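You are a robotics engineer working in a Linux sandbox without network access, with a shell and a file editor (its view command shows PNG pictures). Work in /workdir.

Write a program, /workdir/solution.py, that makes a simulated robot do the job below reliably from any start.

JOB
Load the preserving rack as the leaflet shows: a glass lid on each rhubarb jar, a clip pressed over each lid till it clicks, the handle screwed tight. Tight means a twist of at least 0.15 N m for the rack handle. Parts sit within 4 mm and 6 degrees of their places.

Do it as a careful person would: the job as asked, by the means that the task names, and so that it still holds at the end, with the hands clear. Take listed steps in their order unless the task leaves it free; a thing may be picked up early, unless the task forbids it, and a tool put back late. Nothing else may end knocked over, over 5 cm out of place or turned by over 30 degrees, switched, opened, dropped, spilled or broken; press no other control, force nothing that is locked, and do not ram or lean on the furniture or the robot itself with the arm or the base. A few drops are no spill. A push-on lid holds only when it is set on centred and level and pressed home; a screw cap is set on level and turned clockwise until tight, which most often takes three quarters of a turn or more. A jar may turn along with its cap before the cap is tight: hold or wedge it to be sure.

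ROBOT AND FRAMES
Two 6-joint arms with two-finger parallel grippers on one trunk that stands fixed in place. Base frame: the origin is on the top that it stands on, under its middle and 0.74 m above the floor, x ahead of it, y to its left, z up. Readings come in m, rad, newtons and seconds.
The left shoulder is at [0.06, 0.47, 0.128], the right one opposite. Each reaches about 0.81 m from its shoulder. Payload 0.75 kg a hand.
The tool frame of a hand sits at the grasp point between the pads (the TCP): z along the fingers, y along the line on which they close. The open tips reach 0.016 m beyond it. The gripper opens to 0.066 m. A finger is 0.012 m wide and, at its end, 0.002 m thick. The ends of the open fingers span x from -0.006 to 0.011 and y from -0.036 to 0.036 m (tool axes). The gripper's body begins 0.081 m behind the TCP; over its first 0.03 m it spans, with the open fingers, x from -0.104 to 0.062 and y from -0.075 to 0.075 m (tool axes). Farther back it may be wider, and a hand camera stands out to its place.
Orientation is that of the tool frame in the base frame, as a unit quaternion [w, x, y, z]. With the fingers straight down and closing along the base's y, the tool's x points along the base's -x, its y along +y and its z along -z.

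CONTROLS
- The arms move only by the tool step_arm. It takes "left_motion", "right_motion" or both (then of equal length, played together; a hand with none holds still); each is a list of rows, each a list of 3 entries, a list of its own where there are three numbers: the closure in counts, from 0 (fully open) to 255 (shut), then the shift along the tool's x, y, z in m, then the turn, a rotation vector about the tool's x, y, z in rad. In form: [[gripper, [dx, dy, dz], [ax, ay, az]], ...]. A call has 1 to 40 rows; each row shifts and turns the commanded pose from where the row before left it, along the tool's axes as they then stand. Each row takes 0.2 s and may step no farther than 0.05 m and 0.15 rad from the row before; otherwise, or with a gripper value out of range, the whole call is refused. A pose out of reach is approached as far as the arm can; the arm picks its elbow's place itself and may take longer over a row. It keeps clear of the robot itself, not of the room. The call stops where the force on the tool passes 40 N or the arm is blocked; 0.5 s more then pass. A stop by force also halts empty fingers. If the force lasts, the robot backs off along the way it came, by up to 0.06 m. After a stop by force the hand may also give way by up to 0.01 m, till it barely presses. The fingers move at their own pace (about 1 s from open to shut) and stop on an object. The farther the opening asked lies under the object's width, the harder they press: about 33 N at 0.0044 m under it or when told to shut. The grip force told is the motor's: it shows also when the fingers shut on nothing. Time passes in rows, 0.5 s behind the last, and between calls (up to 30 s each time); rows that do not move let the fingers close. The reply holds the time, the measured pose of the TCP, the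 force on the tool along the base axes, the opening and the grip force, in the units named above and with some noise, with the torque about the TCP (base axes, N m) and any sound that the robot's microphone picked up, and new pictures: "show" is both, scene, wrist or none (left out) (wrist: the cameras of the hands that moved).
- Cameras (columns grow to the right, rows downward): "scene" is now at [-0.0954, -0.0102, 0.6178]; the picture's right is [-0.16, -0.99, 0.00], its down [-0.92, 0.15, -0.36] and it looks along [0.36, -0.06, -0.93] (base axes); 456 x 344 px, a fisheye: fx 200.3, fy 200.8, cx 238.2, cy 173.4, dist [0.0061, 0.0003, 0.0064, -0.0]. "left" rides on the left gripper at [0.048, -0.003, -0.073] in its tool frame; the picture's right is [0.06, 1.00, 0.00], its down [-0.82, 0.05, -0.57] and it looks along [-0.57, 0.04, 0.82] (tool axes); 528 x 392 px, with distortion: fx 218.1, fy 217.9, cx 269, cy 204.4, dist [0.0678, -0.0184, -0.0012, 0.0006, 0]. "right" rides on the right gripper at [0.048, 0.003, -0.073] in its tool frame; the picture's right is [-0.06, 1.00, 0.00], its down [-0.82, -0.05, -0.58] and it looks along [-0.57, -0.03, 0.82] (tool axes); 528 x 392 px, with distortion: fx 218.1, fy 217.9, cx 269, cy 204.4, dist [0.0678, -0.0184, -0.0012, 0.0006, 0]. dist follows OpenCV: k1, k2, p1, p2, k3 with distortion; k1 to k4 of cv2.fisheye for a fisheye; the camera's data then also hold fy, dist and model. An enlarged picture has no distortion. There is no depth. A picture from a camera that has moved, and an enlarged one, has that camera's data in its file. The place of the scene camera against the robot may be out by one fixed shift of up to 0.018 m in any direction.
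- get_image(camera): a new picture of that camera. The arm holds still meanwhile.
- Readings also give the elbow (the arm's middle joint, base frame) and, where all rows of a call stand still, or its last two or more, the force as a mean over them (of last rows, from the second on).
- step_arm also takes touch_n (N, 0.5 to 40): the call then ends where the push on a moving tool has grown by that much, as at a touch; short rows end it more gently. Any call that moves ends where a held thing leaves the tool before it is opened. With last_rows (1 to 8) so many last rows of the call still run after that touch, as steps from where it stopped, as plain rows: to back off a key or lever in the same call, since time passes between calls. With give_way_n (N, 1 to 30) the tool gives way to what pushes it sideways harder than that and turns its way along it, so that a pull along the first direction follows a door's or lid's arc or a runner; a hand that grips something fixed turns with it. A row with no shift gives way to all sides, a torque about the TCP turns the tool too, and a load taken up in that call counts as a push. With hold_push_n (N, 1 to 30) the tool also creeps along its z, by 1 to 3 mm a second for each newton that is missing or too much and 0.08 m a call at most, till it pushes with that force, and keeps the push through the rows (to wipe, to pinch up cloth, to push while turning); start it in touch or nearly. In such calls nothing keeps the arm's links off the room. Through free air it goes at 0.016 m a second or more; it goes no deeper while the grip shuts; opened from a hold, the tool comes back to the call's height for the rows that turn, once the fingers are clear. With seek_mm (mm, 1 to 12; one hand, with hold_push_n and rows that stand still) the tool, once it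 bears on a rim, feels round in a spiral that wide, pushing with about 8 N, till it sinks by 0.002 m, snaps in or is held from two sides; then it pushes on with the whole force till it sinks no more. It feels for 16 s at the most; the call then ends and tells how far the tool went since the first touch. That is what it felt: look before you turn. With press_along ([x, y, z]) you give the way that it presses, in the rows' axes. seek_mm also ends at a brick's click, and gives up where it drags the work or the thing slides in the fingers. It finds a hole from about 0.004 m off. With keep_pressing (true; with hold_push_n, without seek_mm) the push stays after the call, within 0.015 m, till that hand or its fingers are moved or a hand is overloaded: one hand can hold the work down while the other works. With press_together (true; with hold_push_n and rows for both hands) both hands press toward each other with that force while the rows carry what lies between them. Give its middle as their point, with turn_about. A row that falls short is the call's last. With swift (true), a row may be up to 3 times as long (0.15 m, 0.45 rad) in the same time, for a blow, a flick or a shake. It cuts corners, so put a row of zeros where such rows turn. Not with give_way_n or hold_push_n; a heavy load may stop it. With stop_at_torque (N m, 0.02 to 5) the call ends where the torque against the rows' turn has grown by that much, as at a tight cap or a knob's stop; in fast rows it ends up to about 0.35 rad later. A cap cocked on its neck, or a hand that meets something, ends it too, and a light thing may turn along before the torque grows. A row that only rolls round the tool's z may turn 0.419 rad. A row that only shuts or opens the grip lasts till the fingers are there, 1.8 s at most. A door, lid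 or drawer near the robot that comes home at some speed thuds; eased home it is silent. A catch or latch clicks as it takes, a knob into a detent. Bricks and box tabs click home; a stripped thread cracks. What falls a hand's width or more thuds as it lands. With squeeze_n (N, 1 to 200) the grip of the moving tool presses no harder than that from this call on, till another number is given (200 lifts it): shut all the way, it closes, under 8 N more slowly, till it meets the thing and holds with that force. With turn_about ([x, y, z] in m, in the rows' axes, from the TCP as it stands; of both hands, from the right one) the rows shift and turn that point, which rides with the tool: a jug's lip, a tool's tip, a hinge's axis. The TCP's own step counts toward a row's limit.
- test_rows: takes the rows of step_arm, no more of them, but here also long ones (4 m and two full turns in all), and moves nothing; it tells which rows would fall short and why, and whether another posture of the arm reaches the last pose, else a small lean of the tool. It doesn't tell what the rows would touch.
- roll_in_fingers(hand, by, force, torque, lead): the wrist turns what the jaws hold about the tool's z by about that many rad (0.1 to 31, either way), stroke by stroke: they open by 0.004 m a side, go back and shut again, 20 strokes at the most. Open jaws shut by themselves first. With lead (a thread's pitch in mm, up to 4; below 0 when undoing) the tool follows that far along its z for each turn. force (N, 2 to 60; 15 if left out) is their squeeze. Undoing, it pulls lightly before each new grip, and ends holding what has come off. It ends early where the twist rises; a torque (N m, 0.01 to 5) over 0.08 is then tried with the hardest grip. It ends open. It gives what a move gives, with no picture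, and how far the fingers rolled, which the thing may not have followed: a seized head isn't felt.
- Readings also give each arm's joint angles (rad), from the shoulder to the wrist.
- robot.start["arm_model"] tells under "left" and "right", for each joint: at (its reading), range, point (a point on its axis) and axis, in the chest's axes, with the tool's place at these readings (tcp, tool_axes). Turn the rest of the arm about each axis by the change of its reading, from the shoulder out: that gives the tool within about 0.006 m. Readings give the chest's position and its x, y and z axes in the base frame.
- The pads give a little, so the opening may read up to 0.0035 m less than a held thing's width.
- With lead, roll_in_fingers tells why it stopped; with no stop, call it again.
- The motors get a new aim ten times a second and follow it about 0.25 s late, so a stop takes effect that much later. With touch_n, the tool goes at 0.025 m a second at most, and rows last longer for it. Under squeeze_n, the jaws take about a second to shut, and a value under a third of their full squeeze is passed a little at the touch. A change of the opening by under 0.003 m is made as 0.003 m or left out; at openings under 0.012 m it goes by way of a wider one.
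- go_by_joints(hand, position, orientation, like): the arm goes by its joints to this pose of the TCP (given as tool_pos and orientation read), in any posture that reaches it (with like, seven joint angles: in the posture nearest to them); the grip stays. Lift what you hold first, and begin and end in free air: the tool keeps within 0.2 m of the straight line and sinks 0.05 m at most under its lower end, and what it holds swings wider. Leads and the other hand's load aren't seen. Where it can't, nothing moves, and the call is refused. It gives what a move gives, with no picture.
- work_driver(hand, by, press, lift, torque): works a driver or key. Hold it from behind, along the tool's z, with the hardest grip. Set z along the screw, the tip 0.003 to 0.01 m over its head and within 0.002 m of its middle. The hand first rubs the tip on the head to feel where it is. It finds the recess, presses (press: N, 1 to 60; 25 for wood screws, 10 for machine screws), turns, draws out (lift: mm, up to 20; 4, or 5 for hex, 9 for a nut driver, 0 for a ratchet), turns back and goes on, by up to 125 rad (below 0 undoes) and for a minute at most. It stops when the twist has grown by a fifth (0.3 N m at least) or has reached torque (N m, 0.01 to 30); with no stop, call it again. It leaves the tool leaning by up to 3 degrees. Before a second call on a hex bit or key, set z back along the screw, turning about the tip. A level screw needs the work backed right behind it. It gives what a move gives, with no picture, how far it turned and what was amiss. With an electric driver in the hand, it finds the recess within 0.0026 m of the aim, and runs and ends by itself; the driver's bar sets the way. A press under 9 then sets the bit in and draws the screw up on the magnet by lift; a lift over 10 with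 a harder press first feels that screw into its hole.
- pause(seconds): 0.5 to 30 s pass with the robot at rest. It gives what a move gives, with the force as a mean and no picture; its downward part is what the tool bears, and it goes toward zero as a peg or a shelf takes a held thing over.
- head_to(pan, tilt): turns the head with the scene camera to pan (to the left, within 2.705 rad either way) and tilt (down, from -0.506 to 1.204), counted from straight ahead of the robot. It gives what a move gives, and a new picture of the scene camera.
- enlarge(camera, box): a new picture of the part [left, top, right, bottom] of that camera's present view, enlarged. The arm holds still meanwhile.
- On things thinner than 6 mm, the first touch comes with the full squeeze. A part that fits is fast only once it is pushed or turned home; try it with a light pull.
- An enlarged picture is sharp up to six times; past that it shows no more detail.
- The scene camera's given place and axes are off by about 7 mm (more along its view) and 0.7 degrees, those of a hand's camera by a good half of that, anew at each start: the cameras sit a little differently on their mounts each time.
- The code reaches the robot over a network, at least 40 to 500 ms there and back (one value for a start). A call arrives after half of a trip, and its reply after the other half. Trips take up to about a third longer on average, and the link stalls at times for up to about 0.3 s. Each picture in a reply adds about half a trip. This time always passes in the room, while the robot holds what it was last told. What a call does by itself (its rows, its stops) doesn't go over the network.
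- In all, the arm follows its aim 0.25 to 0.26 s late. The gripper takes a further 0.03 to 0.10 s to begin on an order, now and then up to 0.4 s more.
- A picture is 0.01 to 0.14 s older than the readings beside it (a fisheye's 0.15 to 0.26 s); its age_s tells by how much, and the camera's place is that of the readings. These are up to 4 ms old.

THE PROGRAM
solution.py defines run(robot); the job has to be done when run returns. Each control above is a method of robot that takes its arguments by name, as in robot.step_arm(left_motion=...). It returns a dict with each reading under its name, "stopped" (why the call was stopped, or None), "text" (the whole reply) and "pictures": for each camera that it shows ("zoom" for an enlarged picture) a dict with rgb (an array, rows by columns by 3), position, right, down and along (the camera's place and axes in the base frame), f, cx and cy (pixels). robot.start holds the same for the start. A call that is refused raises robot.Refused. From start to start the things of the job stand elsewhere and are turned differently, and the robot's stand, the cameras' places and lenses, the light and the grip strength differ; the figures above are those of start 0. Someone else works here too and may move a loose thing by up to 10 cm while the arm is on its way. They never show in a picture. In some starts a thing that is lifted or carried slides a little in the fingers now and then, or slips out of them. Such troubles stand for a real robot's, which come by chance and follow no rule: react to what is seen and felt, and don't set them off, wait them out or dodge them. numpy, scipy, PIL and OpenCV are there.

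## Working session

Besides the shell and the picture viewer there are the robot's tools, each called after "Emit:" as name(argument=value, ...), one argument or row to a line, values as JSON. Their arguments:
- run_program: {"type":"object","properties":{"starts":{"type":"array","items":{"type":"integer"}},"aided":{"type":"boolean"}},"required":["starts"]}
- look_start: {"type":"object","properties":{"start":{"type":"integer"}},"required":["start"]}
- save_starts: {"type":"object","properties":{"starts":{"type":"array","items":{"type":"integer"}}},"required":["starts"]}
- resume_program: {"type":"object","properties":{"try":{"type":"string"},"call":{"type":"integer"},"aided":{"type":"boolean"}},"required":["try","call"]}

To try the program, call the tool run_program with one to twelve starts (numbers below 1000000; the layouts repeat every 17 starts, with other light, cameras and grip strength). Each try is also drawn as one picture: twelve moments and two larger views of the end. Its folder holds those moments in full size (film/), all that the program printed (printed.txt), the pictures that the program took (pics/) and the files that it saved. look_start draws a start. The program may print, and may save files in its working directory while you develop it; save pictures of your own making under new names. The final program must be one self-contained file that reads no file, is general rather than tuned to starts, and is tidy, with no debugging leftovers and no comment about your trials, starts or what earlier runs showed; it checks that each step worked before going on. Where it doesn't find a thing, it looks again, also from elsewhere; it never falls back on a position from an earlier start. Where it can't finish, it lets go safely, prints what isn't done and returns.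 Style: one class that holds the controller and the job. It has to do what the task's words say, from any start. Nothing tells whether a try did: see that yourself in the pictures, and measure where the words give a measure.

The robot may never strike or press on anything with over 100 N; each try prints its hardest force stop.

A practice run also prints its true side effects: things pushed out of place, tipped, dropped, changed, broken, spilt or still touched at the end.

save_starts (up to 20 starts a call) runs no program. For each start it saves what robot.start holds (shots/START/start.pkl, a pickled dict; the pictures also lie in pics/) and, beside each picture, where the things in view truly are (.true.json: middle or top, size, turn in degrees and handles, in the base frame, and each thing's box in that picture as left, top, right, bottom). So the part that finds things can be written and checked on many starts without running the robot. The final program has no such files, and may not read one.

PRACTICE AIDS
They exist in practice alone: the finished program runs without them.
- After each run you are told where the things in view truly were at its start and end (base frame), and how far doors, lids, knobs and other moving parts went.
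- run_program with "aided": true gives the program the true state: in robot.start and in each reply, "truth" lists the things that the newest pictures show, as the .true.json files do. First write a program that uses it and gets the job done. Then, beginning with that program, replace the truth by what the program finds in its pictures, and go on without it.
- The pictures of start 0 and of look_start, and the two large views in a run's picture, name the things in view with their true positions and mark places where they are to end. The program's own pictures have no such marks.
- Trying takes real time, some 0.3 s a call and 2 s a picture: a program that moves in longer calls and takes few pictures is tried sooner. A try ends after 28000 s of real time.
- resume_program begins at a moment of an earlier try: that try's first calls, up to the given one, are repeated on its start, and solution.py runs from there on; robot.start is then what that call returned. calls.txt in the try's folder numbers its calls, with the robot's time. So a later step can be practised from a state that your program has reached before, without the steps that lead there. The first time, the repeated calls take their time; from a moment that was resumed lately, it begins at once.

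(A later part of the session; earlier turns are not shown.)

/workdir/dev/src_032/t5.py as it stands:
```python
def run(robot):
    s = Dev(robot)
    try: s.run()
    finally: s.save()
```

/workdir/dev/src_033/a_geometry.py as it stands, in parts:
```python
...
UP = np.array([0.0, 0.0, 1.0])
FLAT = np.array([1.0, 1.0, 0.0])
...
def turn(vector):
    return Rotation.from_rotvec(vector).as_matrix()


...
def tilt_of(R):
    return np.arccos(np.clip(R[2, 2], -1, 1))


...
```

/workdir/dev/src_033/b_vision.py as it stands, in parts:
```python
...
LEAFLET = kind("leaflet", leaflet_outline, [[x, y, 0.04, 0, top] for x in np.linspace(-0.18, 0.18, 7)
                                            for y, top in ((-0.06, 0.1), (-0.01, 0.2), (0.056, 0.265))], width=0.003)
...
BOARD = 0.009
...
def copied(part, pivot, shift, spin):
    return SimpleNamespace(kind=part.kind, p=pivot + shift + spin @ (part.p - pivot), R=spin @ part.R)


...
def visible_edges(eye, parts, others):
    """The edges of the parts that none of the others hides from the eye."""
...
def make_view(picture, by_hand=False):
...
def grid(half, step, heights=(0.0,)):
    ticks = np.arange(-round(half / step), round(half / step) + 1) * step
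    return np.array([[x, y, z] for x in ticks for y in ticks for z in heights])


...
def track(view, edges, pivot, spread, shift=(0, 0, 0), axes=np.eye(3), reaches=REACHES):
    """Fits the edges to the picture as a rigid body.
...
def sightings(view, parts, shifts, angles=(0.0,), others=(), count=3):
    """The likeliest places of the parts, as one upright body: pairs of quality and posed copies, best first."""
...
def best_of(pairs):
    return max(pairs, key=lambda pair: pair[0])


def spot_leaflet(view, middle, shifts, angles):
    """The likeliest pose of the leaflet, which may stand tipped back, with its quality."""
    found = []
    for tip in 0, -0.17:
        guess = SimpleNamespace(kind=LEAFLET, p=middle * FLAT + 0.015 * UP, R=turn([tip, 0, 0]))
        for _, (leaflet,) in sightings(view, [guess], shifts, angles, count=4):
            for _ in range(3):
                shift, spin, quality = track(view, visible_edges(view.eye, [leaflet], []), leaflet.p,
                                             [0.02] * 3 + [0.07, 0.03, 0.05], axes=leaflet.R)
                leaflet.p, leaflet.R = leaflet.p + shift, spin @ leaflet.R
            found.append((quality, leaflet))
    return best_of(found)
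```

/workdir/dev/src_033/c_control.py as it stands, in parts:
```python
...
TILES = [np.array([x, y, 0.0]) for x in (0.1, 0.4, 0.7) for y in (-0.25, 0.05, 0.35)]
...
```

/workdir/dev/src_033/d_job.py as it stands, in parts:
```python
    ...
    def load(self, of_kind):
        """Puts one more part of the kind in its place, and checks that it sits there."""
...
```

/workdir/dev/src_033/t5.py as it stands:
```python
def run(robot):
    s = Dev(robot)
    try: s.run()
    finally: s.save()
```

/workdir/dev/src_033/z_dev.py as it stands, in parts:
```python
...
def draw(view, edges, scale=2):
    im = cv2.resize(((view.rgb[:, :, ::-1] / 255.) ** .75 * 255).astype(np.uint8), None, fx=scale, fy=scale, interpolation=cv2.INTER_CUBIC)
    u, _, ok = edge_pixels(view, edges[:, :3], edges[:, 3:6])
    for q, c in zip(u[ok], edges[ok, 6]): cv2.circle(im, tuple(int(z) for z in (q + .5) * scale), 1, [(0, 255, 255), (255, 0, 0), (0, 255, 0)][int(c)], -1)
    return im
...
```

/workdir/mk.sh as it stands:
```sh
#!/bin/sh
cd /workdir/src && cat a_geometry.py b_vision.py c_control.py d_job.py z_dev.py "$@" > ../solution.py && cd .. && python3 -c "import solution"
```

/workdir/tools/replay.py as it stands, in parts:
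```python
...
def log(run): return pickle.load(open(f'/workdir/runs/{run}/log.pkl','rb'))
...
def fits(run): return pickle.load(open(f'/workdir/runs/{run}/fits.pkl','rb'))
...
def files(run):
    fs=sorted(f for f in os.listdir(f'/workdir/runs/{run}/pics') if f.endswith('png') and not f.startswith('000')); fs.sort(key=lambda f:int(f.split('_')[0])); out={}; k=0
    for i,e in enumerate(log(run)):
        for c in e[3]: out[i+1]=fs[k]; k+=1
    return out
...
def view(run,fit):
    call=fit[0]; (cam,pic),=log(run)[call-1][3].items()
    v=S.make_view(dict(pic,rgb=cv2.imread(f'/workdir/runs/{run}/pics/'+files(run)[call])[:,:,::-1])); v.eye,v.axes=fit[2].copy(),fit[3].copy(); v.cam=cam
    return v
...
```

Emit:
run_program(
  starts=[124,125,126,127,128,129,130,131,132,133,135,136],
  aided=true,
)

```text
start 124: the simulator could not run this start; take another

start 125: the simulator could not run this start; take another

start 126: the simulator could not run this start; take another

start 127: the simulator could not run this start; take another

start 128: the simulator could not run this start; take another

start 129: the program ran to its end; ended at 1069 s after 766 calls; force stops 0; side effects: none; picture: runs/033_start129/film.png
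truly, at the start (base frame, m): preserving rack middle [0.363, 0.127, 0.014], turned 30.0 degrees; rhubarb jar middle [0.162, -0.117, 0.047], turned 54.0 degrees; glass lid middle [0.605, 0.162, 0.018], turned 44.0 degrees; rhubarb jar middle [0.246, -0.061, 0.047], turned 22.0 degrees; glass lid middle [0.664, 0.234, 0.018], turned 44.0 degrees; rhubarb jar middle [0.22, -0.219, 0.047], turned 67.0 degrees; glass lid middle [0.538, 0.23, 0.018], turned 44.0 degrees; rhubarb jar middle [0.308, -0.153, 0.047], turned 34.0 degrees; glass lid middle [0.597, 0.301, 0.018], turned 44.0 degrees; spring clip middle [0.758, 0.284, 0.029], turned 48.0 degrees; spring clip middle [0.715, 0.329, 0.029], turned 39.0 degrees; spring clip middle [0.671, 0.373, 0.029], turned 46.0 degrees; spring clip middle [0.628, 0.417, 0.029], turned 41.0 degrees; rack handle middle [0.057, -0.151, 0.08], turned 42.0 degrees; preserving rack leaflet middle [0.264, 0.341, 0.133], turned 44.0 degrees; lid board middle [0.617, 0.293, 0.005], turned 44.0 degrees
truly, at the end (base frame, m): preserving rack middle [0.362, 0.128, 0.014], turned 29.0 degrees; rhubarb jar middle [0.424, 0.11, 0.045], turned 85.0 degrees; glass lid middle [0.378, 0.188, 0.085], turned 32.0 degrees; rhubarb jar middle [0.378, 0.189, 0.045], turned 52.0 degrees; glass lid middle [0.424, 0.11, 0.085], turned 22.0 degrees; rhubarb jar middle [0.345, 0.066, 0.045], turned 96.0 degrees; glass lid middle [0.302, 0.146, 0.085], turned 13.0 degrees; rhubarb jar middle [0.302, 0.146, 0.045], turned 67.0 degrees; glass lid middle [0.345, 0.067, 0.085], turned 1.0 degrees; spring clip middle [0.424, 0.11, 0.088], turned 29.0 degrees; spring clip middle [0.378, 0.189, 0.088], turned 31.0 degrees; spring clip middle [0.302, 0.146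, 0.088], turned 29.0 degrees; spring clip middle [0.345, 0.066, 0.088], turned 30.0 degrees; rack handle middle [0.362, 0.128, 0.086], turned 82.0 degrees; preserving rack leaflet middle [0.265, 0.341, 0.133], turned 40.0 degrees; citrus press lever middle [0.631, 0.786, 0.386], turned to 80.0 degrees (shut 80.0, open 0.0)
truly, parts that move: citrus press lever turns from 80 (shut) to 0 (open) degrees: 80 at the start, 80 to 80 on the way, 80 at the end
The rack is loaded and its handle is tight.

start 130: the simulator could not run this start; take another

start 131: the program ran to its end; ended at 1234 s after 758 calls; force stops 0; side effects: none; picture: runs/033_start131/film.png
truly, at the start (base frame, m): preserving rack middle [0.36, 0.105, 0.014], turned 48.0 degrees; rhubarb jar middle [0.172, -0.12, 0.047], turned 55.0 degrees; glass lid middle [0.609, 0.127, 0.018], turned 47.0 degrees; rhubarb jar middle [0.256, -0.064, 0.047], turned 23.0 degrees; glass lid middle [0.665, 0.201, 0.018], turned 47.0 degrees; rhubarb jar middle [0.232, -0.222, 0.047], turned 68.0 degrees; glass lid middle [0.54, 0.192, 0.018], turned 47.0 degrees; rhubarb jar middle [0.32, -0.155, 0.047], turned 35.0 degrees; glass lid middle [0.595, 0.266, 0.018], turned 47.0 degrees; spring clip middle [0.757, 0.255, 0.029], turned 51.0 degrees; spring clip middle [0.712, 0.298, 0.029], turned 42.0 degrees; spring clip middle [0.667, 0.34, 0.029], turned 49.0 degrees; spring clip middle [0.622, 0.383, 0.029], turned 44.0 degrees; rack handle middle [0.068, -0.155, 0.08], turned 43.0 degrees; preserving rack leaflet middle [0.191, 0.243, 0.133], turned 42.0 degrees; jar board middle [0.203, -0.153, 0.025], turned 43.0 degrees
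truly, at the end (base frame, m): preserving rack middle [0.36, 0.105, 0.014], turned 48.0 degrees; rhubarb jar middle [0.423, 0.108, 0.045], turned 88.0 degrees; glass lid middle [0.358, 0.17, 0.085], turned 35.0 degrees; rhubarb jar middle [0.357, 0.17, 0.045], turned 37.0 degrees; glass lid middle [0.423, 0.107, 0.085], turned 18.0 degrees; rhubarb jar middle [0.362, 0.041, 0.045], turned 101.0 degrees; glass lid middle [0.296, 0.102, 0.085], turned 20.0 degrees; rhubarb jar middle [0.297, 0.103, 0.045], turned 56.0 degrees; glass lid middle [0.361, 0.041, 0.085], turned 21.0 degrees; spring clip middle [0.423, 0.108, 0.088], turned 48.0 degrees; spring clip middle [0.357, 0.17, 0.088], turned 48.0 degrees; spring clip middle [0.362, 0.041, 0.088], turned 48.0 degrees; spring clip middle [0.297, 0.103, 0.088], turned 47.0 degrees; rack handle middle [0.36, 0.105, 0.086], turned 94.0 degrees; preserving rack leaflet middle [0.185, 0.248, 0.133], turned 45.0 degrees; citrus press lever middle [0.631, 0.786, 0.386], turned to 80.0 degrees (shut 80.0, open 0.0)
truly, parts that move: citrus press lever turns from 80 (shut) to 0 (open) degrees: 80 at the start, 80 to 80 on the way, 80 at the end
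The rack is loaded and its handle is tight.

start 132: the program ran to its end; ended at 1452 s after 825 calls; force stops 0; side effects: none; picture: runs/033_start132/film.png
truly, at the start (base frame, m): preserving rack middle [0.345, 0.104, 0.014], turned 36.0 degrees; rhubarb jar middle [0.158, -0.107, 0.047], turned 60.0 degrees; glass lid middle [0.582, 0.166, 0.018], turned 45.0 degrees; rhubarb jar middle [0.236, -0.042, 0.047], turned 28.0 degrees; glass lid middle [0.64, 0.238, 0.018], turned 45.0 degrees; rhubarb jar middle [0.227, -0.202, 0.047], turned 73.0 degrees; glass lid middle [0.515, 0.233, 0.018], turned 45.0 degrees; rhubarb jar middle [0.308, -0.126, 0.047], turned 40.0 degrees; glass lid middle [0.572, 0.305, 0.018], turned 45.0 degrees; spring clip middle [0.734, 0.29, 0.029], turned 49.0 degrees; spring clip middle [0.69, 0.334, 0.029], turned 40.0 degrees; spring clip middle [0.646, 0.377, 0.029], turned 47.0 degrees; spring clip middle [0.602, 0.421, 0.029], turned 42.0 degrees; rack handle middle [0.058, -0.151, 0.08], turned 48.0 degrees; preserving rack leaflet middle [0.135, 0.248, 0.133], turned 40.0 degrees; lid board middle [0.592, 0.297, 0.005], turned 45.0 degrees
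truly, at the end (base frame, m): preserving rack middle [0.345, 0.103, 0.014], turned 36.0 degrees; rhubarb jar middle [0.409, 0.093, 0.045], turned 88.0 degrees; glass lid middle [0.357, 0.165, 0.085], turned 35.0 degrees; rhubarb jar middle [0.357, 0.166, 0.045], turned 56.0 degrees; glass lid middle [0.41, 0.092, 0.085], turned 13.0 degrees; rhubarb jar middle [0.335, 0.039, 0.045], turned 114.0 degrees; glass lid middle [0.283, 0.111, 0.085], turned 13.0 degrees; rhubarb jar middle [0.283, 0.112, 0.045], turned 80.0 degrees; glass lid middle [0.335, 0.039, 0.085], turned 5.0 degrees; spring clip middle [0.409, 0.093, 0.088], turned 36.0 degrees; spring clip middle [0.357, 0.166, 0.088], turned 37.0 degrees; spring clip middle [0.283, 0.112, 0.088], turned 36.0 degrees; spring clip middle [0.335, 0.039, 0.088], turned 37.0 degrees; rack handle middle [0.345, 0.103, 0.086], turned 83.0 degrees; preserving rack leaflet middle [0.13, 0.252, 0.133], turned 24.0 degrees; lid board middle [0.592, 0.297, 0.005], turned 45.0 degrees
truly, parts that move: citrus press lever turns from 80 (shut) to 0 (open) degrees: 80 at the start, 80 to 80 on the way, 80 at the end
At 132 s: the jar is not where it was.
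The rack is loaded and its handle is tight.

start 133: the simulator could not run this start; take another

start 135: the simulator could not run this start; take another

start 136: the program ran to its end; ended at 738 s after 321 calls; force stops 0; side effects: none; picture: runs/033_start136/film.png
truly, at the start (base frame, m): preserving rack middle [0.358, 0.12, 0.014], turned 35.0 degrees; rhubarb jar middle [0.184, -0.119, 0.047], turned 54.0 degrees; glass lid middle [0.621, 0.126, 0.018], turned 46.0 degrees; rhubarb jar middle [0.269, -0.064, 0.047], turned 22.0 degrees; glass lid middle [0.677, 0.2, 0.018], turned 46.0 degrees; rhubarb jar middle [0.242, -0.222, 0.047], turned 67.0 degrees; glass lid middle [0.552, 0.191, 0.018], turned 46.0 degrees; rhubarb jar middle [0.331, -0.156, 0.047], turned 34.0 degrees; glass lid middle [0.608, 0.265, 0.018], turned 46.0 degrees; spring clip middle [0.77, 0.254, 0.029], turned 50.0 degrees; spring clip middle [0.725, 0.296, 0.029], turned 41.0 degrees; spring clip middle [0.68, 0.339, 0.029], turned 48.0 degrees; spring clip middle [0.635, 0.382, 0.029], turned 43.0 degrees; rack handle middle [0.08, -0.152, 0.08], turned 42.0 degrees; preserving rack leaflet middle [0.14, 0.256, 0.133], turned 48.0 degrees; lid board middle [0.628, 0.257, 0.005], turned 46.0 degrees
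truly, at the end (base frame, m): preserving rack middle [0.358, 0.121, 0.014], turned 35.0 degrees; rhubarb jar middle [0.421, 0.111, 0.045], turned 86.0 degrees; glass lid middle [0.621, 0.126, 0.018], turned 46.0 degrees; rhubarb jar middle [0.369, 0.183, 0.045], turned 51.0 degrees; glass lid middle [0.677, 0.2, 0.018], turned 46.0 degrees; rhubarb jar middle [0.315, 0.008, 0.042], turned 87.0 degrees; glass lid middle [0.552, 0.191, 0.018], turned 46.0 degrees; rhubarb jar middle [0.296, 0.131, 0.045], turned 54.0 degrees; glass lid middle [0.608, 0.265, 0.018], turned 46.0 degrees; spring clip middle [0.77, 0.254, 0.029], turned 50.0 degrees; spring clip middle [0.725, 0.296, 0.029], turned 41.0 degrees; spring clip middle [0.68, 0.339, 0.029], turned 48.0 degrees; spring clip middle [0.635, 0.382, 0.029], turned 43.0 degrees; rack handle middle [0.08, -0.151, 0.08], turned 42.0 degrees; preserving rack leaflet middle [0.141, 0.251, 0.133], turned 47.0 degrees; lid board middle [0.628, 0.257, 0.005], turned 46.0 degrees
At 361 s: the jar slipped out of the fingers.
At 464 s: no jar is in sight.
At 559 s: no jar is in sight.
At 656 s: no jar is in sight.
Not done: jar 4, lid 1, lid 2, lid 3, lid 4, clip 1, clip 2, clip 3, clip 4, setting the handle on, screwing the handle tight.
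```

```bash
cd /workdir; ls runs | grep 033; n=$(grep -n "TROUBLE" runs/033_start136/notes.txt | head -1 | cut -d: -f1); sed -n "$((n-22)),$((n+25))p" runs/033_start136/notes.txt | cut -c1-210; ls runs/033_start136 | head -80 | tr '\n' ' '
```

```text
033_start129
033_start131
033_start132
033_start136
180   glide r [-1.2 -0.  -3.4] err [ 0.9 -0.1  0.9] trim [  0.4  -2.1 -10.1   1.4   7.4   2.3] F [1.3 2.2 2.2]
181   glide r [-0.9  0.1 -3.4] err [ 0.9 -0.1  0.2] trim [  0.4  -2.1 -10.1   1.4   7.4   2.3] F [0.9 2.  2.9]
182   glide r [-0.9  0.1 -2.7] err [ 0.7 -0.1  2.3] trim [  0.4  -2.1 -10.1   1.4   7.4   2.3] F [0.7 2.8 1.7]
183   glide r [-0.7  0.1 -4.8] err [ 1.1 -0.2  4. ] trim [  0.4  -2.1 -10.1   1.4   7.4   2.3] F [ 3.   2.5 12.9]
184   glide r [-1.1  0.2 -6.5] err [ 1.4 -0.2  6.5] trim [  0.4  -2.1 -10.1   1.4   7.4   2.3] F [ 1.8  2.4 16.5]
184 lowered -4.0
186   glide r [-0.9  0.4 45. ] err [ 0.6 -0.5  1.2] trim [ 1.5 -1.3  0.3  0.8  0.5 -1.4] F [ 0.4  0.  -5.8]
187   glide r [  97.3 -404.5  128.5] err [-0.9 -0.3 -0.9] trim [  4.6   3.4 -11.   -4.    8.7   2.3] F [-8.8  1.  -7.5]
188   glide l [ 462.8 -283.2  -96.7] err [-1.1  0.9  2.9] trim [ -2.7   5.8 -14.9   1.6   7.4  -0.4] F [-8.6 24.  -7.4]
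189 locate jar shift [-4.2  1.7  3.6] turn [-0.1 -0.2  0.3] q 0.47 skew [-0.5  0.2 -0. ]
190   glide l [  1.5  -4.3 -39.1] err [-1.2  0.5 -3.2] trim [ -1.2  -0.9 -21.8  -1.1  14.6  -4.2] F [  8.1 -21.5   4.3]
191 locate jar shift [-0.1 -0.7  0.5] turn [ 0.1 -0.  -0.1] q 0.50 skew [-0.6  0.3 -0. ]
192   glide l [ 1.9 -0.8 -7.7] err [-0.4 -0.1  4.1] trim [ -0.4   0.7 -11.1  -2.5   1.4   1.7] F [-5.3 13.6 -1.7]
193   glide l [ 0.4  0.1 -4.1] err [ 0.8 -0.7  2.2] trim [ 1.1  1.5 -5.4 -3.3 -0.7  3.1] F [-0.3  0.9  3.7]
194   glide l [-0.8  0.7 -0.1] err [-0.4 -0.3 -3.6] trim [-0.2 -2.4 -9.9  1.5  2.8  2.6] F [-1.8  3.   1.1]
195   glide l [  0.4   0.3 -25.1] err [ 1.5 -0.1  3.6] trim [ 0.3 -4.   4.8  0.9 -5.9  1.9] F [ 1.4 -4.9  5.3]
196   glide l [-1.5  0.1 -3.6] err [0.7 0.7 2.1] trim [-0.4 -0.1 -5.3 -4.4  5.4 -0.3] F [  6.4 -19.2   0.1]
197   glide l [-0.7 -0.7 -2.1] err [-0.1  0.8  0.2] trim [-2.2 -1.3 -2.3 -3.1  1.9 -2.4] F [  8.5 -23.7   1.7]
198 grip jar 0.0552 5.0
199   glide l [ 0.  0. 16.] err [-0.4  0.  -3.8] trim [ -2.2 -10.8   3.1  -3.5  -4.    0.5] F [-0.2  3.2 -9. ]
200 held jar shift [-0.4  0.2 -0.5] turn [ 0.  -0.1 -0. ] q 0.49 skew [-0.6  0.3 -0. ]
201 STOPPED stopped in row 8 (left hand): the held thing left the tool; the commanded pose is now the measured one
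201 TROUBLE the jar slipped out of the fingers ['load', 'put', 'hover', 'travel', 'glide', 'glide', 'play']
203   glide l [-4.3 -0.2 44.8] err [ 0.1  0.4 12.5] trim [-1.5 17.4  0.2 -1.   1.3  2.8] F [ 0.5  0.8 -7.6]
205   glide l [  2.   -0.2 -17.5] err [-0.   0.1  2.6] trim [-1.   3.5 -8.7 -0.8  7.9 -2.7] F [ 1.6 -4.   6.6]
207   glide r [-0.1  0.9 -0.4] err [-0.2 -0.7  0.6] trim [ 6.9  3.4 -9.  -4.   5.8  2.6] F [-3.1 -0.9 -2.6]
208   glide l [ 43.2 452.5  89.5] err [-1. -1.  1.] trim [ 0.4  2.7 -7.1  2.6  3.9  3.2] F [-9.2 -1.2 -6.4]
219   found lid 0.62 [615.5 125.    7. ]
219   found lid 0.61 [547.2 188.9   8.3]
219   found lid 0.61 [669.8 196.9   7.6]
219   found lid 0.60 [602.2 261.    8.7]
219   found clip 0.60 [715.8 290.8   9.4]
219   found clip 0.60 [630.1 375.4   8.8]
219   found clip 0.57 [674.6 333.8   7.9]
219   found clip 0.55 [760.2 249.3   8.5]
219   found handle 0.47 [  84.9 -146.4    9.1]
219 survey 0.45 [366.6 122.  -12.3] {'jar': 1, 'lid': 0, 'clip': 0, 'handle': 0}
220   glide l [190.6 -88.5 -21.3] err [-0.1 -1.   1.9] trim [ 1.9 -1.9 -0.3 -1.9 -0.7  2.7] F [-10.4   4.2  -5.2]
222   glide l [-153.8  144.    18.1] err [0.  0.1 1.7] trim [-3.1 -1.3 -0.1  2.8 -0.5 -0.2] F [10.1 -0.1  3.3]
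222   found lid 0.65 [548.  195.3   8.1]
222   found lid 0.64 [604.4 267.    8.3]
222   found lid 0.62 [615.5 125.    7. ]
222   found lid 0.61 [669.8 196.9   7.6]
222   found clip 0.60 [715.8 290.8   9.4]
222   found clip 0.60 [630.1 375.4   8.8]
222   found clip 0.59 [678.5 339.    7.9]
222   found clip 0.55 [760.2 249.3   8.5]
222   found handle 0.47 [  84.9 -146.4    9.1]
calls.txt film film.png fits.pkl log.pkl marks.pkl notes.txt pics printed.txt solution.py v008_leaflet.jpg v042_locate_rack.jpg v045_locate_rack.jpg v047_locate_jar.jpg v049_locate_jar.jpg v057_held_jar.jpg v059_held_jar.jpg v059_locate_rack.jpg v067_held_jar.jpg v067_locate_rack.jpg v078_locate_jar.jpg v078_locate_rack.jpg v081_locate_jar.jpg v083_locate_jar.jpg v091_held_jar.jpg v093_held_jar.jpg v093_locate_rack.jpg v096_held_jar.jpg v096_locate_rack.jpg v106_locate_jar.jpg v106_locate_rack.jpg v110_locate_jar.jpg v112_locate_jar.jpg v119_held_jar.jpg v121_held_jar.jpg v136_locate_jar.jpg v138_locate_jar.jpg v145_held_jar.jpg v147_held_jar.jpg v147_locate_rack.jpg v150_held_jar.jpg v150_locate_rack.jpg v161_locate_jar.jpg v161_locate_rack.jpg v165_locate_jar.jpg v167_locate_jar.jpg v172_held_jar.jpg v174_held_jar.jpg v189_locate_jar.jpg v191_locate_jar.jpg v200_held_jar.jpg v230_locate_rack.jpg v233_locate_rack.jpg v235_locate_jar.jpg v235_locate_rack.jpg v259_locate_rack.jpg v262_locate_rack.jpg v264_locate_jar.jpg v264_locate_rack.jpg v288_locate_rack.jpg v291_locate_rack.jpg v293_locate_jar.jpg v293_locate_rack.jpg v297_leaflet.jpg v321_leaflet.jpg 
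```

View /workdir/runs/033_start136/film.png

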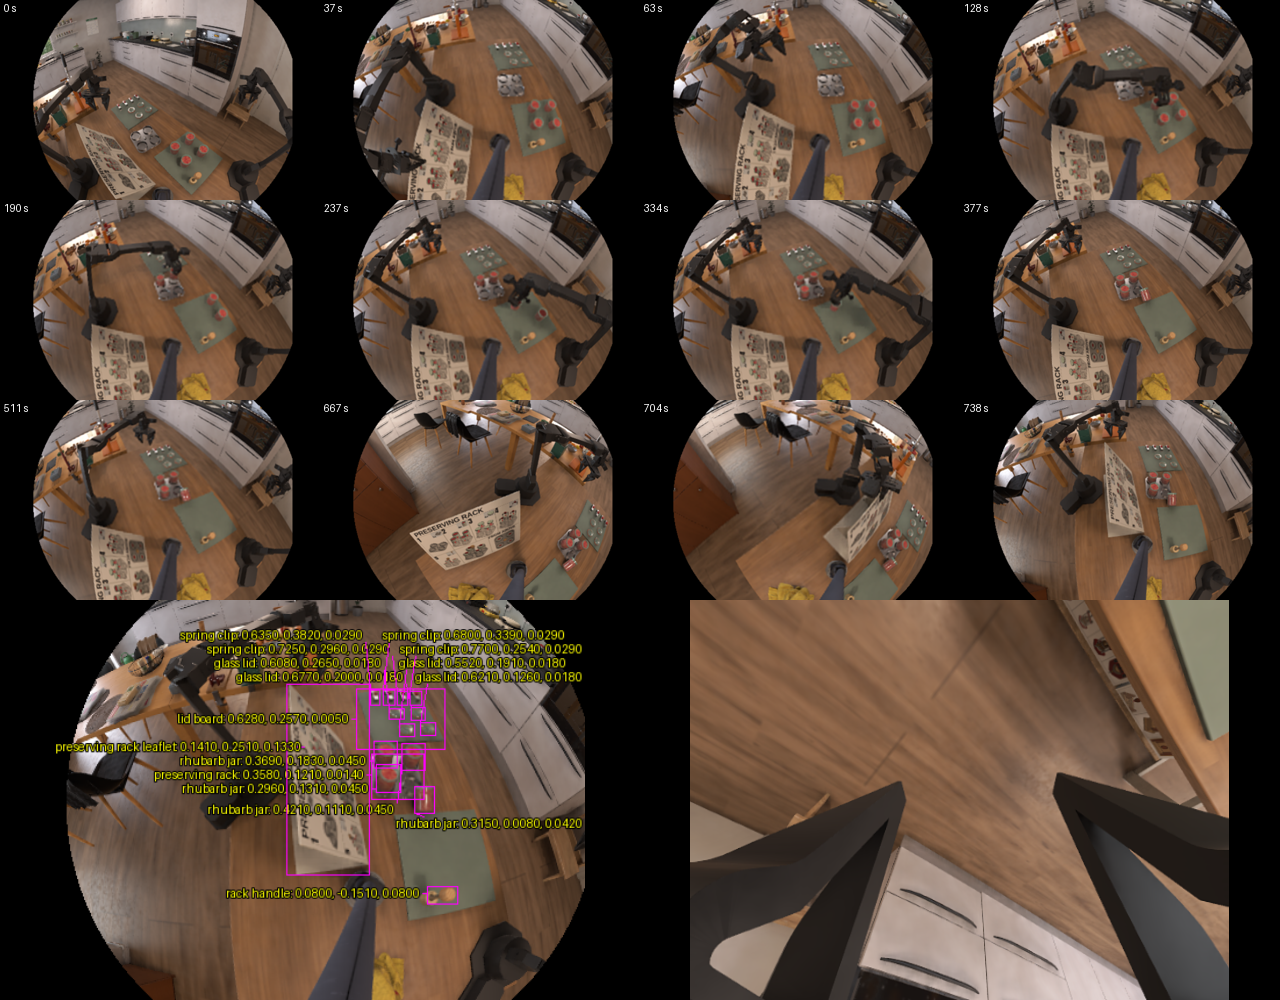

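```bash
cd /workdir; python3 - <<'E'
import pickle,numpy as np
L=pickle.load(open('runs/033_start136/log.pkl','rb'))
for i in (199,200,218):
    c,k,r,p=L[i]
    print(i+1,c,r.get('left_tool_pos'),r.get('stopped'))
    for t in r.get('truth') or []:
        if 'jar' in t['name'] and t['centre'][1]<0.05: print('   ',{a:t[a] for a in t if a!='box'})
print(len(L[200][1]['left_motion'])); print(L[200][2]['text'][:900])
E
grep -H "slipped\|shifted in" runs/02[3-9]*/notes.txt runs/03*/notes.txt | cut -c1-170; for d in $(grep -l "slipped" runs/02[3-9]*/notes.txt runs/03*/notes.txt); do echo $d $(tail -1 $(dirname $d)/printed.txt | cut -c1-60); done
```

```text
200 get_image None None
    {'name': 'rhubarb jar', 'centre': [0.26, -0.061, 0.059], 'size': [0.056, 0.056, 0.075], 'yaw': 78.0, 'tilt': 0, 'foot_top_z': [0.021, 0.097]}
    {'name': 'jar board', 'centre': [0.214, -0.153, 0.025], 'size': [0.3, 0.29, 0.049], 'yaw': 42.0, 'tilt': 0, 'foot_top_z': [0.0, 0.049]}
201 step_arm [0.3169, 0.0133, 0.1037] stopped in row 8 (left hand): the held thing left the tool; the commanded pose is now the measured one
    {'name': 'rhubarb jar', 'centre': [0.312, 0.004, 0.043], 'size': [0.056, 0.056, 0.075], 'yaw': 84.0, 'tilt': 51, 'foot_top_z': [-0.01, 0.097]}
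    {'name': 'jar board', 'centre': [0.214, -0.153, 0.025], 'size': [0.3, 0.29, 0.049], 'yaw': 42.0, 'tilt': 0, 'foot_top_z': [0.0, 0.049]}
219 enlarge None None
    {'name': 'rhubarb jar', 'centre': [0.315, 0.008, 0.042], 'size': [0.056, 0.056, 0.075], 'yaw': 87.0, 'tilt': 57, 'foot_top_z': [-0.01, 0.094]}
    {'name': 'jar board', 'centre': [0.214, -0.153, 0.025], 'size': [0.3, 0.29, 0.049], 'yaw': 42.0, 'tilt': 0, 'foot_top_z': [0.0, 0.049]}
13
time_s: 361.1
left_tool_pos: [0.3169, 0.0133, 0.1037]
left_orientation: [0.047, 0.524, 0.85, -0.018]
left_ft_force: [4.5, -5.3, 3.1]
left_wrist_torque: [0.14, 0.25, 0.0]
left_opening: 0.003
left_finger_force: 33.0
left_joint angles: [1.065, 0.553, 0.0, 1.183, -0.016, 1.306, -0.037]
left_elbow: [0.161, 0.2879, 0.3519]
right_tool_pos: [0.3602, -0.4708, 0.2403]
right_orientation: [-0.004, 0.001, 1.0, -0.003]
right_ft_force: [-2.7, 0.7, -1.9]
right_wrist_torque: [0.0, -0.29, 0.02]
right_opening: 0.066
right_finger_force: 0.2
right_joint angles: [0.002, -0.188, 0.0, 1.74, -0.007, 1.6, 0.003]
right_elbow: [0.0622, -0.4701, 0.4339]
left joints allow a turn about the tool's z of: [2.967, -2.967]
chest position: [0.0001, 0.0, 0.1279]
chest axes: [[1.0, 0.0, 0.0], [0.0, 1.0, 0.0], [0.0, 0.0, 1.0]]
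head pan, tilt: [0.302, 1.051]
stopped in row 8 (left hand): the held thing left the tool; the comman
runs/024_start45/notes.txt:588 TROUBLE the clip slipped out of the fingers ['load', 'take', 'bring_near', 'pick', 'shift', 'glide', 'glide', 'play']
runs/025_start60/notes.txt:537 TROUBLE the handle slipped out of the fingers ['load', 'put', 'hover', 'travel', 'glide', 'glide', 'play']
runs/029_start117/notes.txt:270 TROUBLE the lid slipped out of the fingers ['load', 'put', 'hover', 'travel', 'glide', 'glide', 'play']
runs/031_start90/notes.txt:248 TROUBLE the lid slipped out of the fingers ['load', 'put', 'hover', 'travel', 'glide', 'glide', 'play']
runs/032_start115/notes.txt:299 TROUBLE the lid slipped out of the fingers ['load', 'put', 'hover', 'travel', 'glide', 'glide', 'play']
runs/032_start115/notes.txt:334 TROUBLE the lid slipped out of the fingers ['load', 'put', 'hover', 'travel', 'glide', 'glide', 'play']
runs/033_start136/notes.txt:201 TROUBLE the jar slipped out of the fingers ['load', 'put', 'hover', 'travel', 'glide', 'glide', 'play']
runs/024_start45/notes.txt Not done: clip 4, setting the handle on, screwing the handle
runs/025_start60/notes.txt The rack is loaded and its handle is tight.
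runs/029_start117/notes.txt The rack is loaded and its handle is tight.
runs/031_start90/notes.txt The rack is loaded and its handle is tight.
runs/032_start115/notes.txt The rack is loaded and its handle is tight.
runs/033_start136/notes.txt Not done: jar 4, lid 1, lid 2, lid 3, lid 4, clip 1, clip 2,
```

```bash
cd /workdir; python3 - <<'E'
import pickle,numpy as np
for run,n in (('024_start45',588),('025_start60',537),('029_start117',270),('031_start90',248),('032_start115',299),('032_start115',334),('033_start136',201)):
    L=pickle.load(open('runs/%s/log.pkl'%run,'rb'))
    c,k,r,p=L[n-1]; hand='left' if 'left_motion' in k else 'right'
    prev=[x for x in L[:n-1] if 'left_tool_pos' in x[2]][-1]
    print(run,len(k[hand+'_motion']),(r['stopped'] or '')[:18],'from',prev[2][hand+'_tool_pos'],'to',r[hand+'_tool_pos'])
    P=np.array(r[hand+'_tool_pos'])
    for x in L[n-1:n+25]:
        T=[t for t in x[2].get('truth') or [] if t['name'] in('rhubarb jar','glass lid','spring clip','rack handle') and np.hypot(*(np.array(t['centre'][:2])-P[:2]))<0.07]
        if T and x[0]=='enlarge': print('    ',[(t['name'],t['centre'],t['tilt']) for t in T]); break
E
```

```text
024_start45 4 stopped in row 4 ( from [0.7576, 0.2556, 0.0437] to [0.7574, 0.2549, 0.0583]
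     [('spring clip', [0.77, 0.243, 0.029], 0)]
025_start60 29 stopped in row 5 ( from [0.066, -0.125, 0.1855] to [0.1019, -0.092, 0.1784]
     [('rack handle', [0.058, -0.135, 0.08], 0)]
029_start117 21 stopped in row 9 ( from [0.6163, 0.1916, 0.0444] to [0.5351, 0.2335, 0.0602]
     [('glass lid', [0.569, 0.218, 0.018], 0)]
031_start90 23 stopped in row 10  from [0.5484, 0.199, 0.0469] to [0.4383, 0.1694, 0.1179]
     [('glass lid', [0.446, 0.157, 0.009], 0)]
032_start115 23 stopped in row 7 ( from [0.6374, 0.2403, 0.0411] to [0.5774, 0.2032, 0.0439]
     [('glass lid', [0.6, 0.19, 0.018], 0)]
032_start115 19 stopped in row 14  from [0.5996, 0.1922, 0.0453] to [0.4495, 0.116, 0.1157]
     [('rhubarb jar', [0.408, 0.093, 0.045], 0), ('glass lid', [0.5, 0.143, 0.01], 4)]
033_start136 13 stopped in row 8 ( from [0.2583, -0.0626, 0.0835] to [0.3169, 0.0133, 0.1037]
     [('rhubarb jar', [0.315, 0.008, 0.042], 57)]
```

```bash
cd /workdir; cat tools/replay.py; ls runs/033_start136/pics | tr '\n' ' ' | sed 's/[0-9_a-z]*.json //g' | cut -c1-1500; echo; python3 - <<'E'
import pickle
for run,a,b in (('033_start136',201,240),('032_start107',634,665)):
    L=pickle.load(open('runs/%s/log.pkl'%run,'rb'))
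    print([(i+1,c,list(p)) for i,(c,k,r,p) in enumerate(L) if a<=i<b and p and c=='get_image'])
E
```

```text
"""rebuild the views of a run: View(run, call) -> view, tool pose, opening"""
import sys,pickle,json,cv2,os,numpy as np
sys.path.insert(0,'/workdir'); import solution as S
from functools import lru_cache
@lru_cache(None)
def log(run): return pickle.load(open(f'/workdir/runs/{run}/log.pkl','rb'))
@lru_cache(None)
def fits(run): return pickle.load(open(f'/workdir/runs/{run}/fits.pkl','rb'))
@lru_cache(None)
def files(run):
    fs=sorted(f for f in os.listdir(f'/workdir/runs/{run}/pics') if f.endswith('png') and not f.startswith('000')); fs.sort(key=lambda f:int(f.split('_')[0])); out={}; k=0
    for i,e in enumerate(log(run)):
        for c in e[3]: out[i+1]=fs[k]; k+=1
    return out
def opening(run,call,hand='left'):
    return next(e[2][hand+'_opening'] for e in log(run)[:call][::-1] if hand+'_opening' in e[2])
def view(run,fit):
    call=fit[0]; (cam,pic),=log(run)[call-1][3].items()
    v=S.make_view(dict(pic,rgb=cv2.imread(f'/workdir/runs/{run}/pics/'+files(run)[call])[:,:,::-1])); v.eye,v.axes=fit[2].copy(),fit[3].copy(); v.cam=cam
    return v
def mask(v,p,R,w,corners):
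    v.hidden[:]=0
    for side in(-1,1):
        rim=np.linspace(corners,np.roll(corners,-1,0),6).reshape(-1,3)*[1,side,1]
        cv2.fillConvexPoly(v.hidden,cv2.convexHull(S.project(v,rim@R.T+p).astype(np.int32)),1)
def old(w): return np.array([[0.01, w - 0.002, 0.019], [-0.006, w - 0.002, 0.019], [-0.03, w + 0.002, -0.05],[0.02, w + 0.004, -0.06], [0.03, w + 0.05, -0.055], [0.022, w + 0.026, -0.02]])
def part(t):
    from types import SimpleNamespace as N
    return N(kind=S.KINDS[t[0]],p=t[1].copy(),R=t[2].copy())
def new(w): return np.array([[0.008, w - 0.001, 0.017], [-0.005, w - 0.001, 0.017], [-0.03, w + 0.003, -0.05], [0.024, w + 0.004, -0.05], [0.024, w + 0.033, -0.055], [0.008, w + 0.003, 0.017]])
000_left.png 000_right.png 000_scene.png 002_left.png 004_right.png 008_scene.png 009_scene.png 039_scene.png 040_scene.png 041_zoom.png 042_zoom.png 043_zoom.png 044_zoom.png 045_zoom.png 046_zoom.png 047_zoom.png 048_zoom.png 049_zoom.png 052_left.png 053_left.png 055_left.png 058_left.png 060_left.png 069_left.png 072_left.png 081_left.png 093_left.png 097_left.png 099_left.png 108_left.png 111_left.png 114_left.png 125_left.png 130_right.png 132_right.png 140_right.png 142_right.png 159_left.png 161_left.png 169_left.png 171_left.png 174_left.png 186_left.png 191_right.png 193_right.png 198_right.png 201_right.png 217_left.png 219_left.png 229_left.png 239_scene.png 240_scene.png 241_zoom.png 242_zoom.png 243_zoom.png 244_zoom.png 245_zoom.png 246_zoom.png 247_zoom.png 248_zoom.png 249_zoom.png 252_left.png 255_left.png 259_right.png 262_left.png 263_left.png 265_left.png 268_left.png 271_scene.png 272_scene.png 273_zoom.png 274_zoom.png 275_zoom.png 276_zoom.png 277_zoom.png 278_zoom.png 279_zoom.png 280_zoom.png 281_zoom.png 284_left.png 287_left.png 290_right.png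 294_left.png 295_left.png 297_left.png 299_left.png 302_scene.png 303_scene.png 304_zoom.png 305_zoom.png 306_zoom.png 307_zoom.png 308_zoom.png 309_zoom.png 310_zoom.png 311_zoom.png 312_zoom.png 315_left.png 318_left.png 321_right.png 325_left.png 326_left.png 328_left.png 330_left.png 333_scene.png 334_scene.png 358_scene.png 359_scene.png 

[(210, 'get_image', ['scene']), (221, 'get_image', ['left']), (224, 'get_image', ['left']), (227, 'get_image', ['right']), (230, 'get_image', ['left']), (231, 'get_image', ['left']), (233, 'get_image', ['left']), (235, 'get_image', ['left']), (239, 'get_image', ['scene'])]
[(635, 'get_image', ['left']), (639, 'get_image', ['scene']), (650, 'get_image', ['left']), (653, 'get_image', ['left']), (656, 'get_image', ['right']), (659, 'get_image', ['left']), (660, 'get_image', ['left']), (662, 'get_image', ['left']), (664, 'get_image', ['left'])]
```

```bash
cd /workdir; python3 - <<'E'
import sys; sys.path.insert(0,'tools')
from replay import *
ims=[]
for run,calls in (('033_start136',(224,227,235)),('032_start107',(653,656,664))):
    ims.append(np.hstack([cv2.imread(f'runs/{run}/pics/'+files(run)[c]) for c in calls]))
cv2.imwrite('view/a.png',np.vstack(ims))
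E
```

```text
(no output)
```

View /workdir/view/a.png

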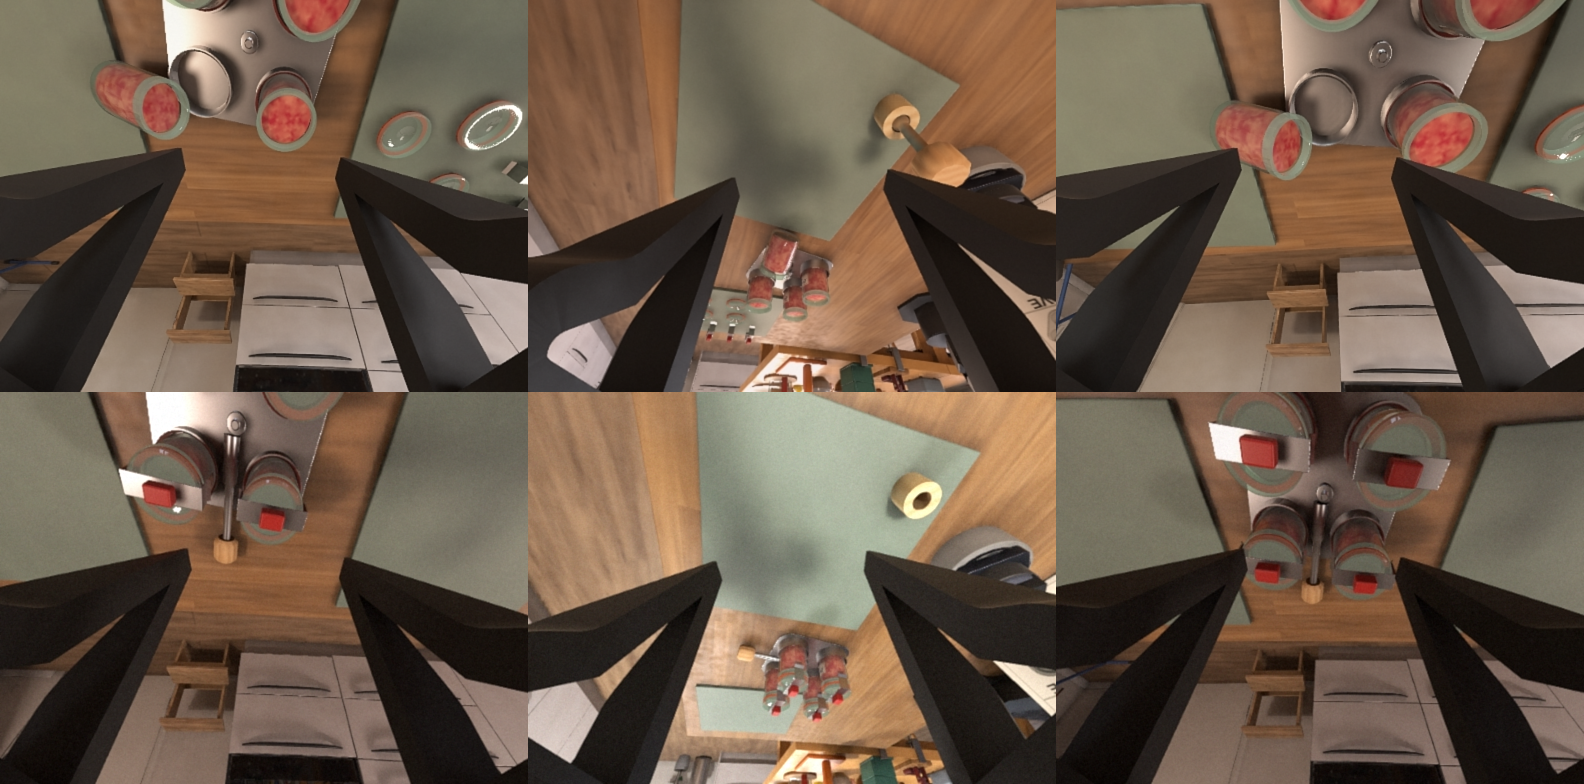

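```bash
cd /workdir/src; python3 - <<'E'
import sys
sys.path.insert(0,'../tools')
from sub import sub
s=open('b_vision.py').read()
i=s.index('def spot_leaflet')
s=s[:i]+'''def spot_tipped(view, guesses, shifts, angles, spread, others=()):
    """Like `sightings`, for a part that need not be upright: each guess gives it a tip, which is then refined."""
    found = []
    for guess in guesses:
        for _, (part,) in sightings(view, [guess], shifts, angles, others, count=4):
            for _ in range(3):
                shift, spin, quality = track(view, visible_edges(view.eye, [part], others), part.p, spread, axes=part.R)
                part = copied(part, part.p, shift, spin)
            found.append((quality, part))
    return found


def spot_leaflet(view, middle, shifts, angles):
    """The likeliest pose of the leaflet, which may stand tipped back, with its quality."""
    guesses = [SimpleNamespace(kind=LEAFLET, p=middle * FLAT + 0.015 * UP, R=turn([tip, 0, 0])) for tip in (0, -0.17)]
    return best_of(spot_tipped(view, guesses, shifts, angles, [0.02] * 3 + [0.07, 0.03, 0.05]))


def spot_fallen(view, of_kind, middle, others):
    """Likely poses of a part that lies on its side or leans on something, each with its quality."""
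    guesses = [SimpleNamespace(kind=of_kind, p=middle + UP * (BOARD / 2 + of_kind.solids[0, 2]), R=turn([tip, 0, 0]))
               for tip in (1.0, np.pi / 2)]
    return spot_tipped(view, guesses, grid(0.16, 0.006), np.radians(np.arange(0, 360, 15)), [0.004] * 3 + [0.12, 0.12, 0.02], others)
'''
open('b_vision.py','w').write(s)
E
./mk.sh t5.py 2>/dev/null || (cd ..; ./mk.sh t5.py)
cd /workdir; cat > tools/fallen.py <<'E'
import sys,time; sys.path.insert(0,'/workdir/tools')
from replay import *
np.set_printoptions(precision=0,suppress=True)
def raw(run,call):
    (cam,pic),=log(run)[call-1][3].items()
    return S.make_view(dict(pic,rgb=cv2.imread(f'/workdir/runs/{run}/pics/'+files(run)[call])[:,:,::-1]))
def go(run,calls,kind,ims):
    others=[part(t) for t in next(f for f in fits(run) if f[0]>calls[0])[5]]
    for k,call in enumerate(calls):
        v=raw(run,call); t=time.time()
        F=sorted(S.spot_fallen(v,kind,S.TILES[k],others),key=lambda f:-f[0])
        print(k,'%.0fs'%(time.time()-t),*['%.2f %s t%.0f h%.0f |'%(q,P.p*1e3,np.degrees(S.tilt_of(P.R)),np.degrees(np.arctan2(P.R[1,2],P.R[0,2]))) for q,P in F[:3]])
        ims.append((F[0][0],cv2.resize(S.draw(v,S.visible_edges(v.eye,[F[0][1]],others)),(700,700))))
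if __name__=='__main__':
    out=[]
    for run,a,kind in (('033_start136',211,S.JAR),('032_start107',640,S.HANDLE)):
        ims=[];go(run,range(a,a+9),kind,ims); out.append(np.hstack([i for _,i in sorted(ims,key=lambda x:-x[0])[:2]]))
    cv2.imwrite('/workdir/view/a.png',np.vstack(out))
E
python3 tools/fallen.py
```

```text
0 7s 0.35 [  25. -270.   34.] t94 h42 | 0.32 [ -64. -306.   33.] t56 h-90 | 0.25 [  29. -256.   34.] t62 h-89 |
1 5s 0.36 [184.  62.  33.] t62 h34 | 0.30 [174.  77.  33.] t62 h32 | 0.30 [  1. -98.  34.] t95 h91 |
2 5s 0.41 [-53. 403.  34.] t55 h119 | 0.27 [232. 249.  32.] t85 h-54 | 0.25 [ 40. 293.  34.] t63 h89 |
3 5s 0.37 [ 542. -398.   35.] t94 h-134 | 0.26 [ 307. -123.   33.] t52 h-45 | 0.25 [ 524. -382.   35.] t94 h-133 |
4 5s 0.51 [327. 133.  35.] t97 h125 | 0.38 [279.   2.  35.] t58 h40 | 0.26 [359. 166.  38.] t64 h-165 |
5 5s 0.29 [473. 188.  35.] t96 h15 | 0.19 [464. 248.  33.] t92 h-152 | 0.17 [339. 195.  33.] t58 h-132 |
6 7s 0.32 [ 863. -280.   33.] t91 h74 | 0.30 [ 838. -274.   33.] t91 h73 | 0.28 [ 849. -129.   31.] t93 h-101 |
7 7s 0.26 [589. 196.  29.] t86 h13 | 0.25 [526. 165.  29.] t84 h-158 | 0.18 [562. 150.  33.] t59 h-36 |
8 6s 0.31 [621. 220.  31.] t52 h-44 | 0.31 [640. 242.  33.] t52 h-44 | 0.26 [588. 196.  29.] t86 h13 |
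0 8s 0.20 [ 37. -86.  10.] t90 h42 | 0.18 [ 49. -91.  11.] t58 h61 | 0.17 [ -35. -409.   12.] t58 h63 |
1 8s 0.21 [21.  0. 12.] t59 h-169 | 0.19 [-28. 142.  10.] t90 h-77 | 0.17 [-60. -42.  10.] t91 h-169 |
2 7s 0.15 [-46. 420.   9.] t57 h-73 | 0.14 [105. 353.   9.] t90 h177 | 0.00 [-20. 332.  10.] t57 h120 |
3 8s 0.21 [ 385. -121.   11.] t91 h138 | 0.18 [ 553. -410.    7.] t96 h-46 | 0.16 [ 545. -412.    9.] t58 h-61 |
4 8s 0.21 [506. 146.   9.] t92 h132 | 0.20 [343. 206.   9.] t56 h-143 | 0.18 [482.  26.  10.] t57 h-165 |
5 8s 0.41 [452. 197.   8.] t56 h-72 | 0.38 [447. 199.  10.] t89 h-41 | 0.32 [435. 211.  10.] t56 h-72 |
6 7s 0.21 [ 811. -101.   13.] t89 h49 | 0.19 [822. -94.  12.] t57 h103 | 0.19 [ 851. -401.    7.] t58 h91 |
7 7s 0.26 [535. 119.   9.] t89 h136 | 0.16 [861. -75.   8.] t88 h-107 | 0.15 [ 865. -104.   13.] t59 h106 |
8 8s 0.17 [626. 479.  12.] t62 h111 | 0.16 [549. 407.   8.] t93 h-136 | 0.16 [596. 459.  10.] t90 h-137 |
```

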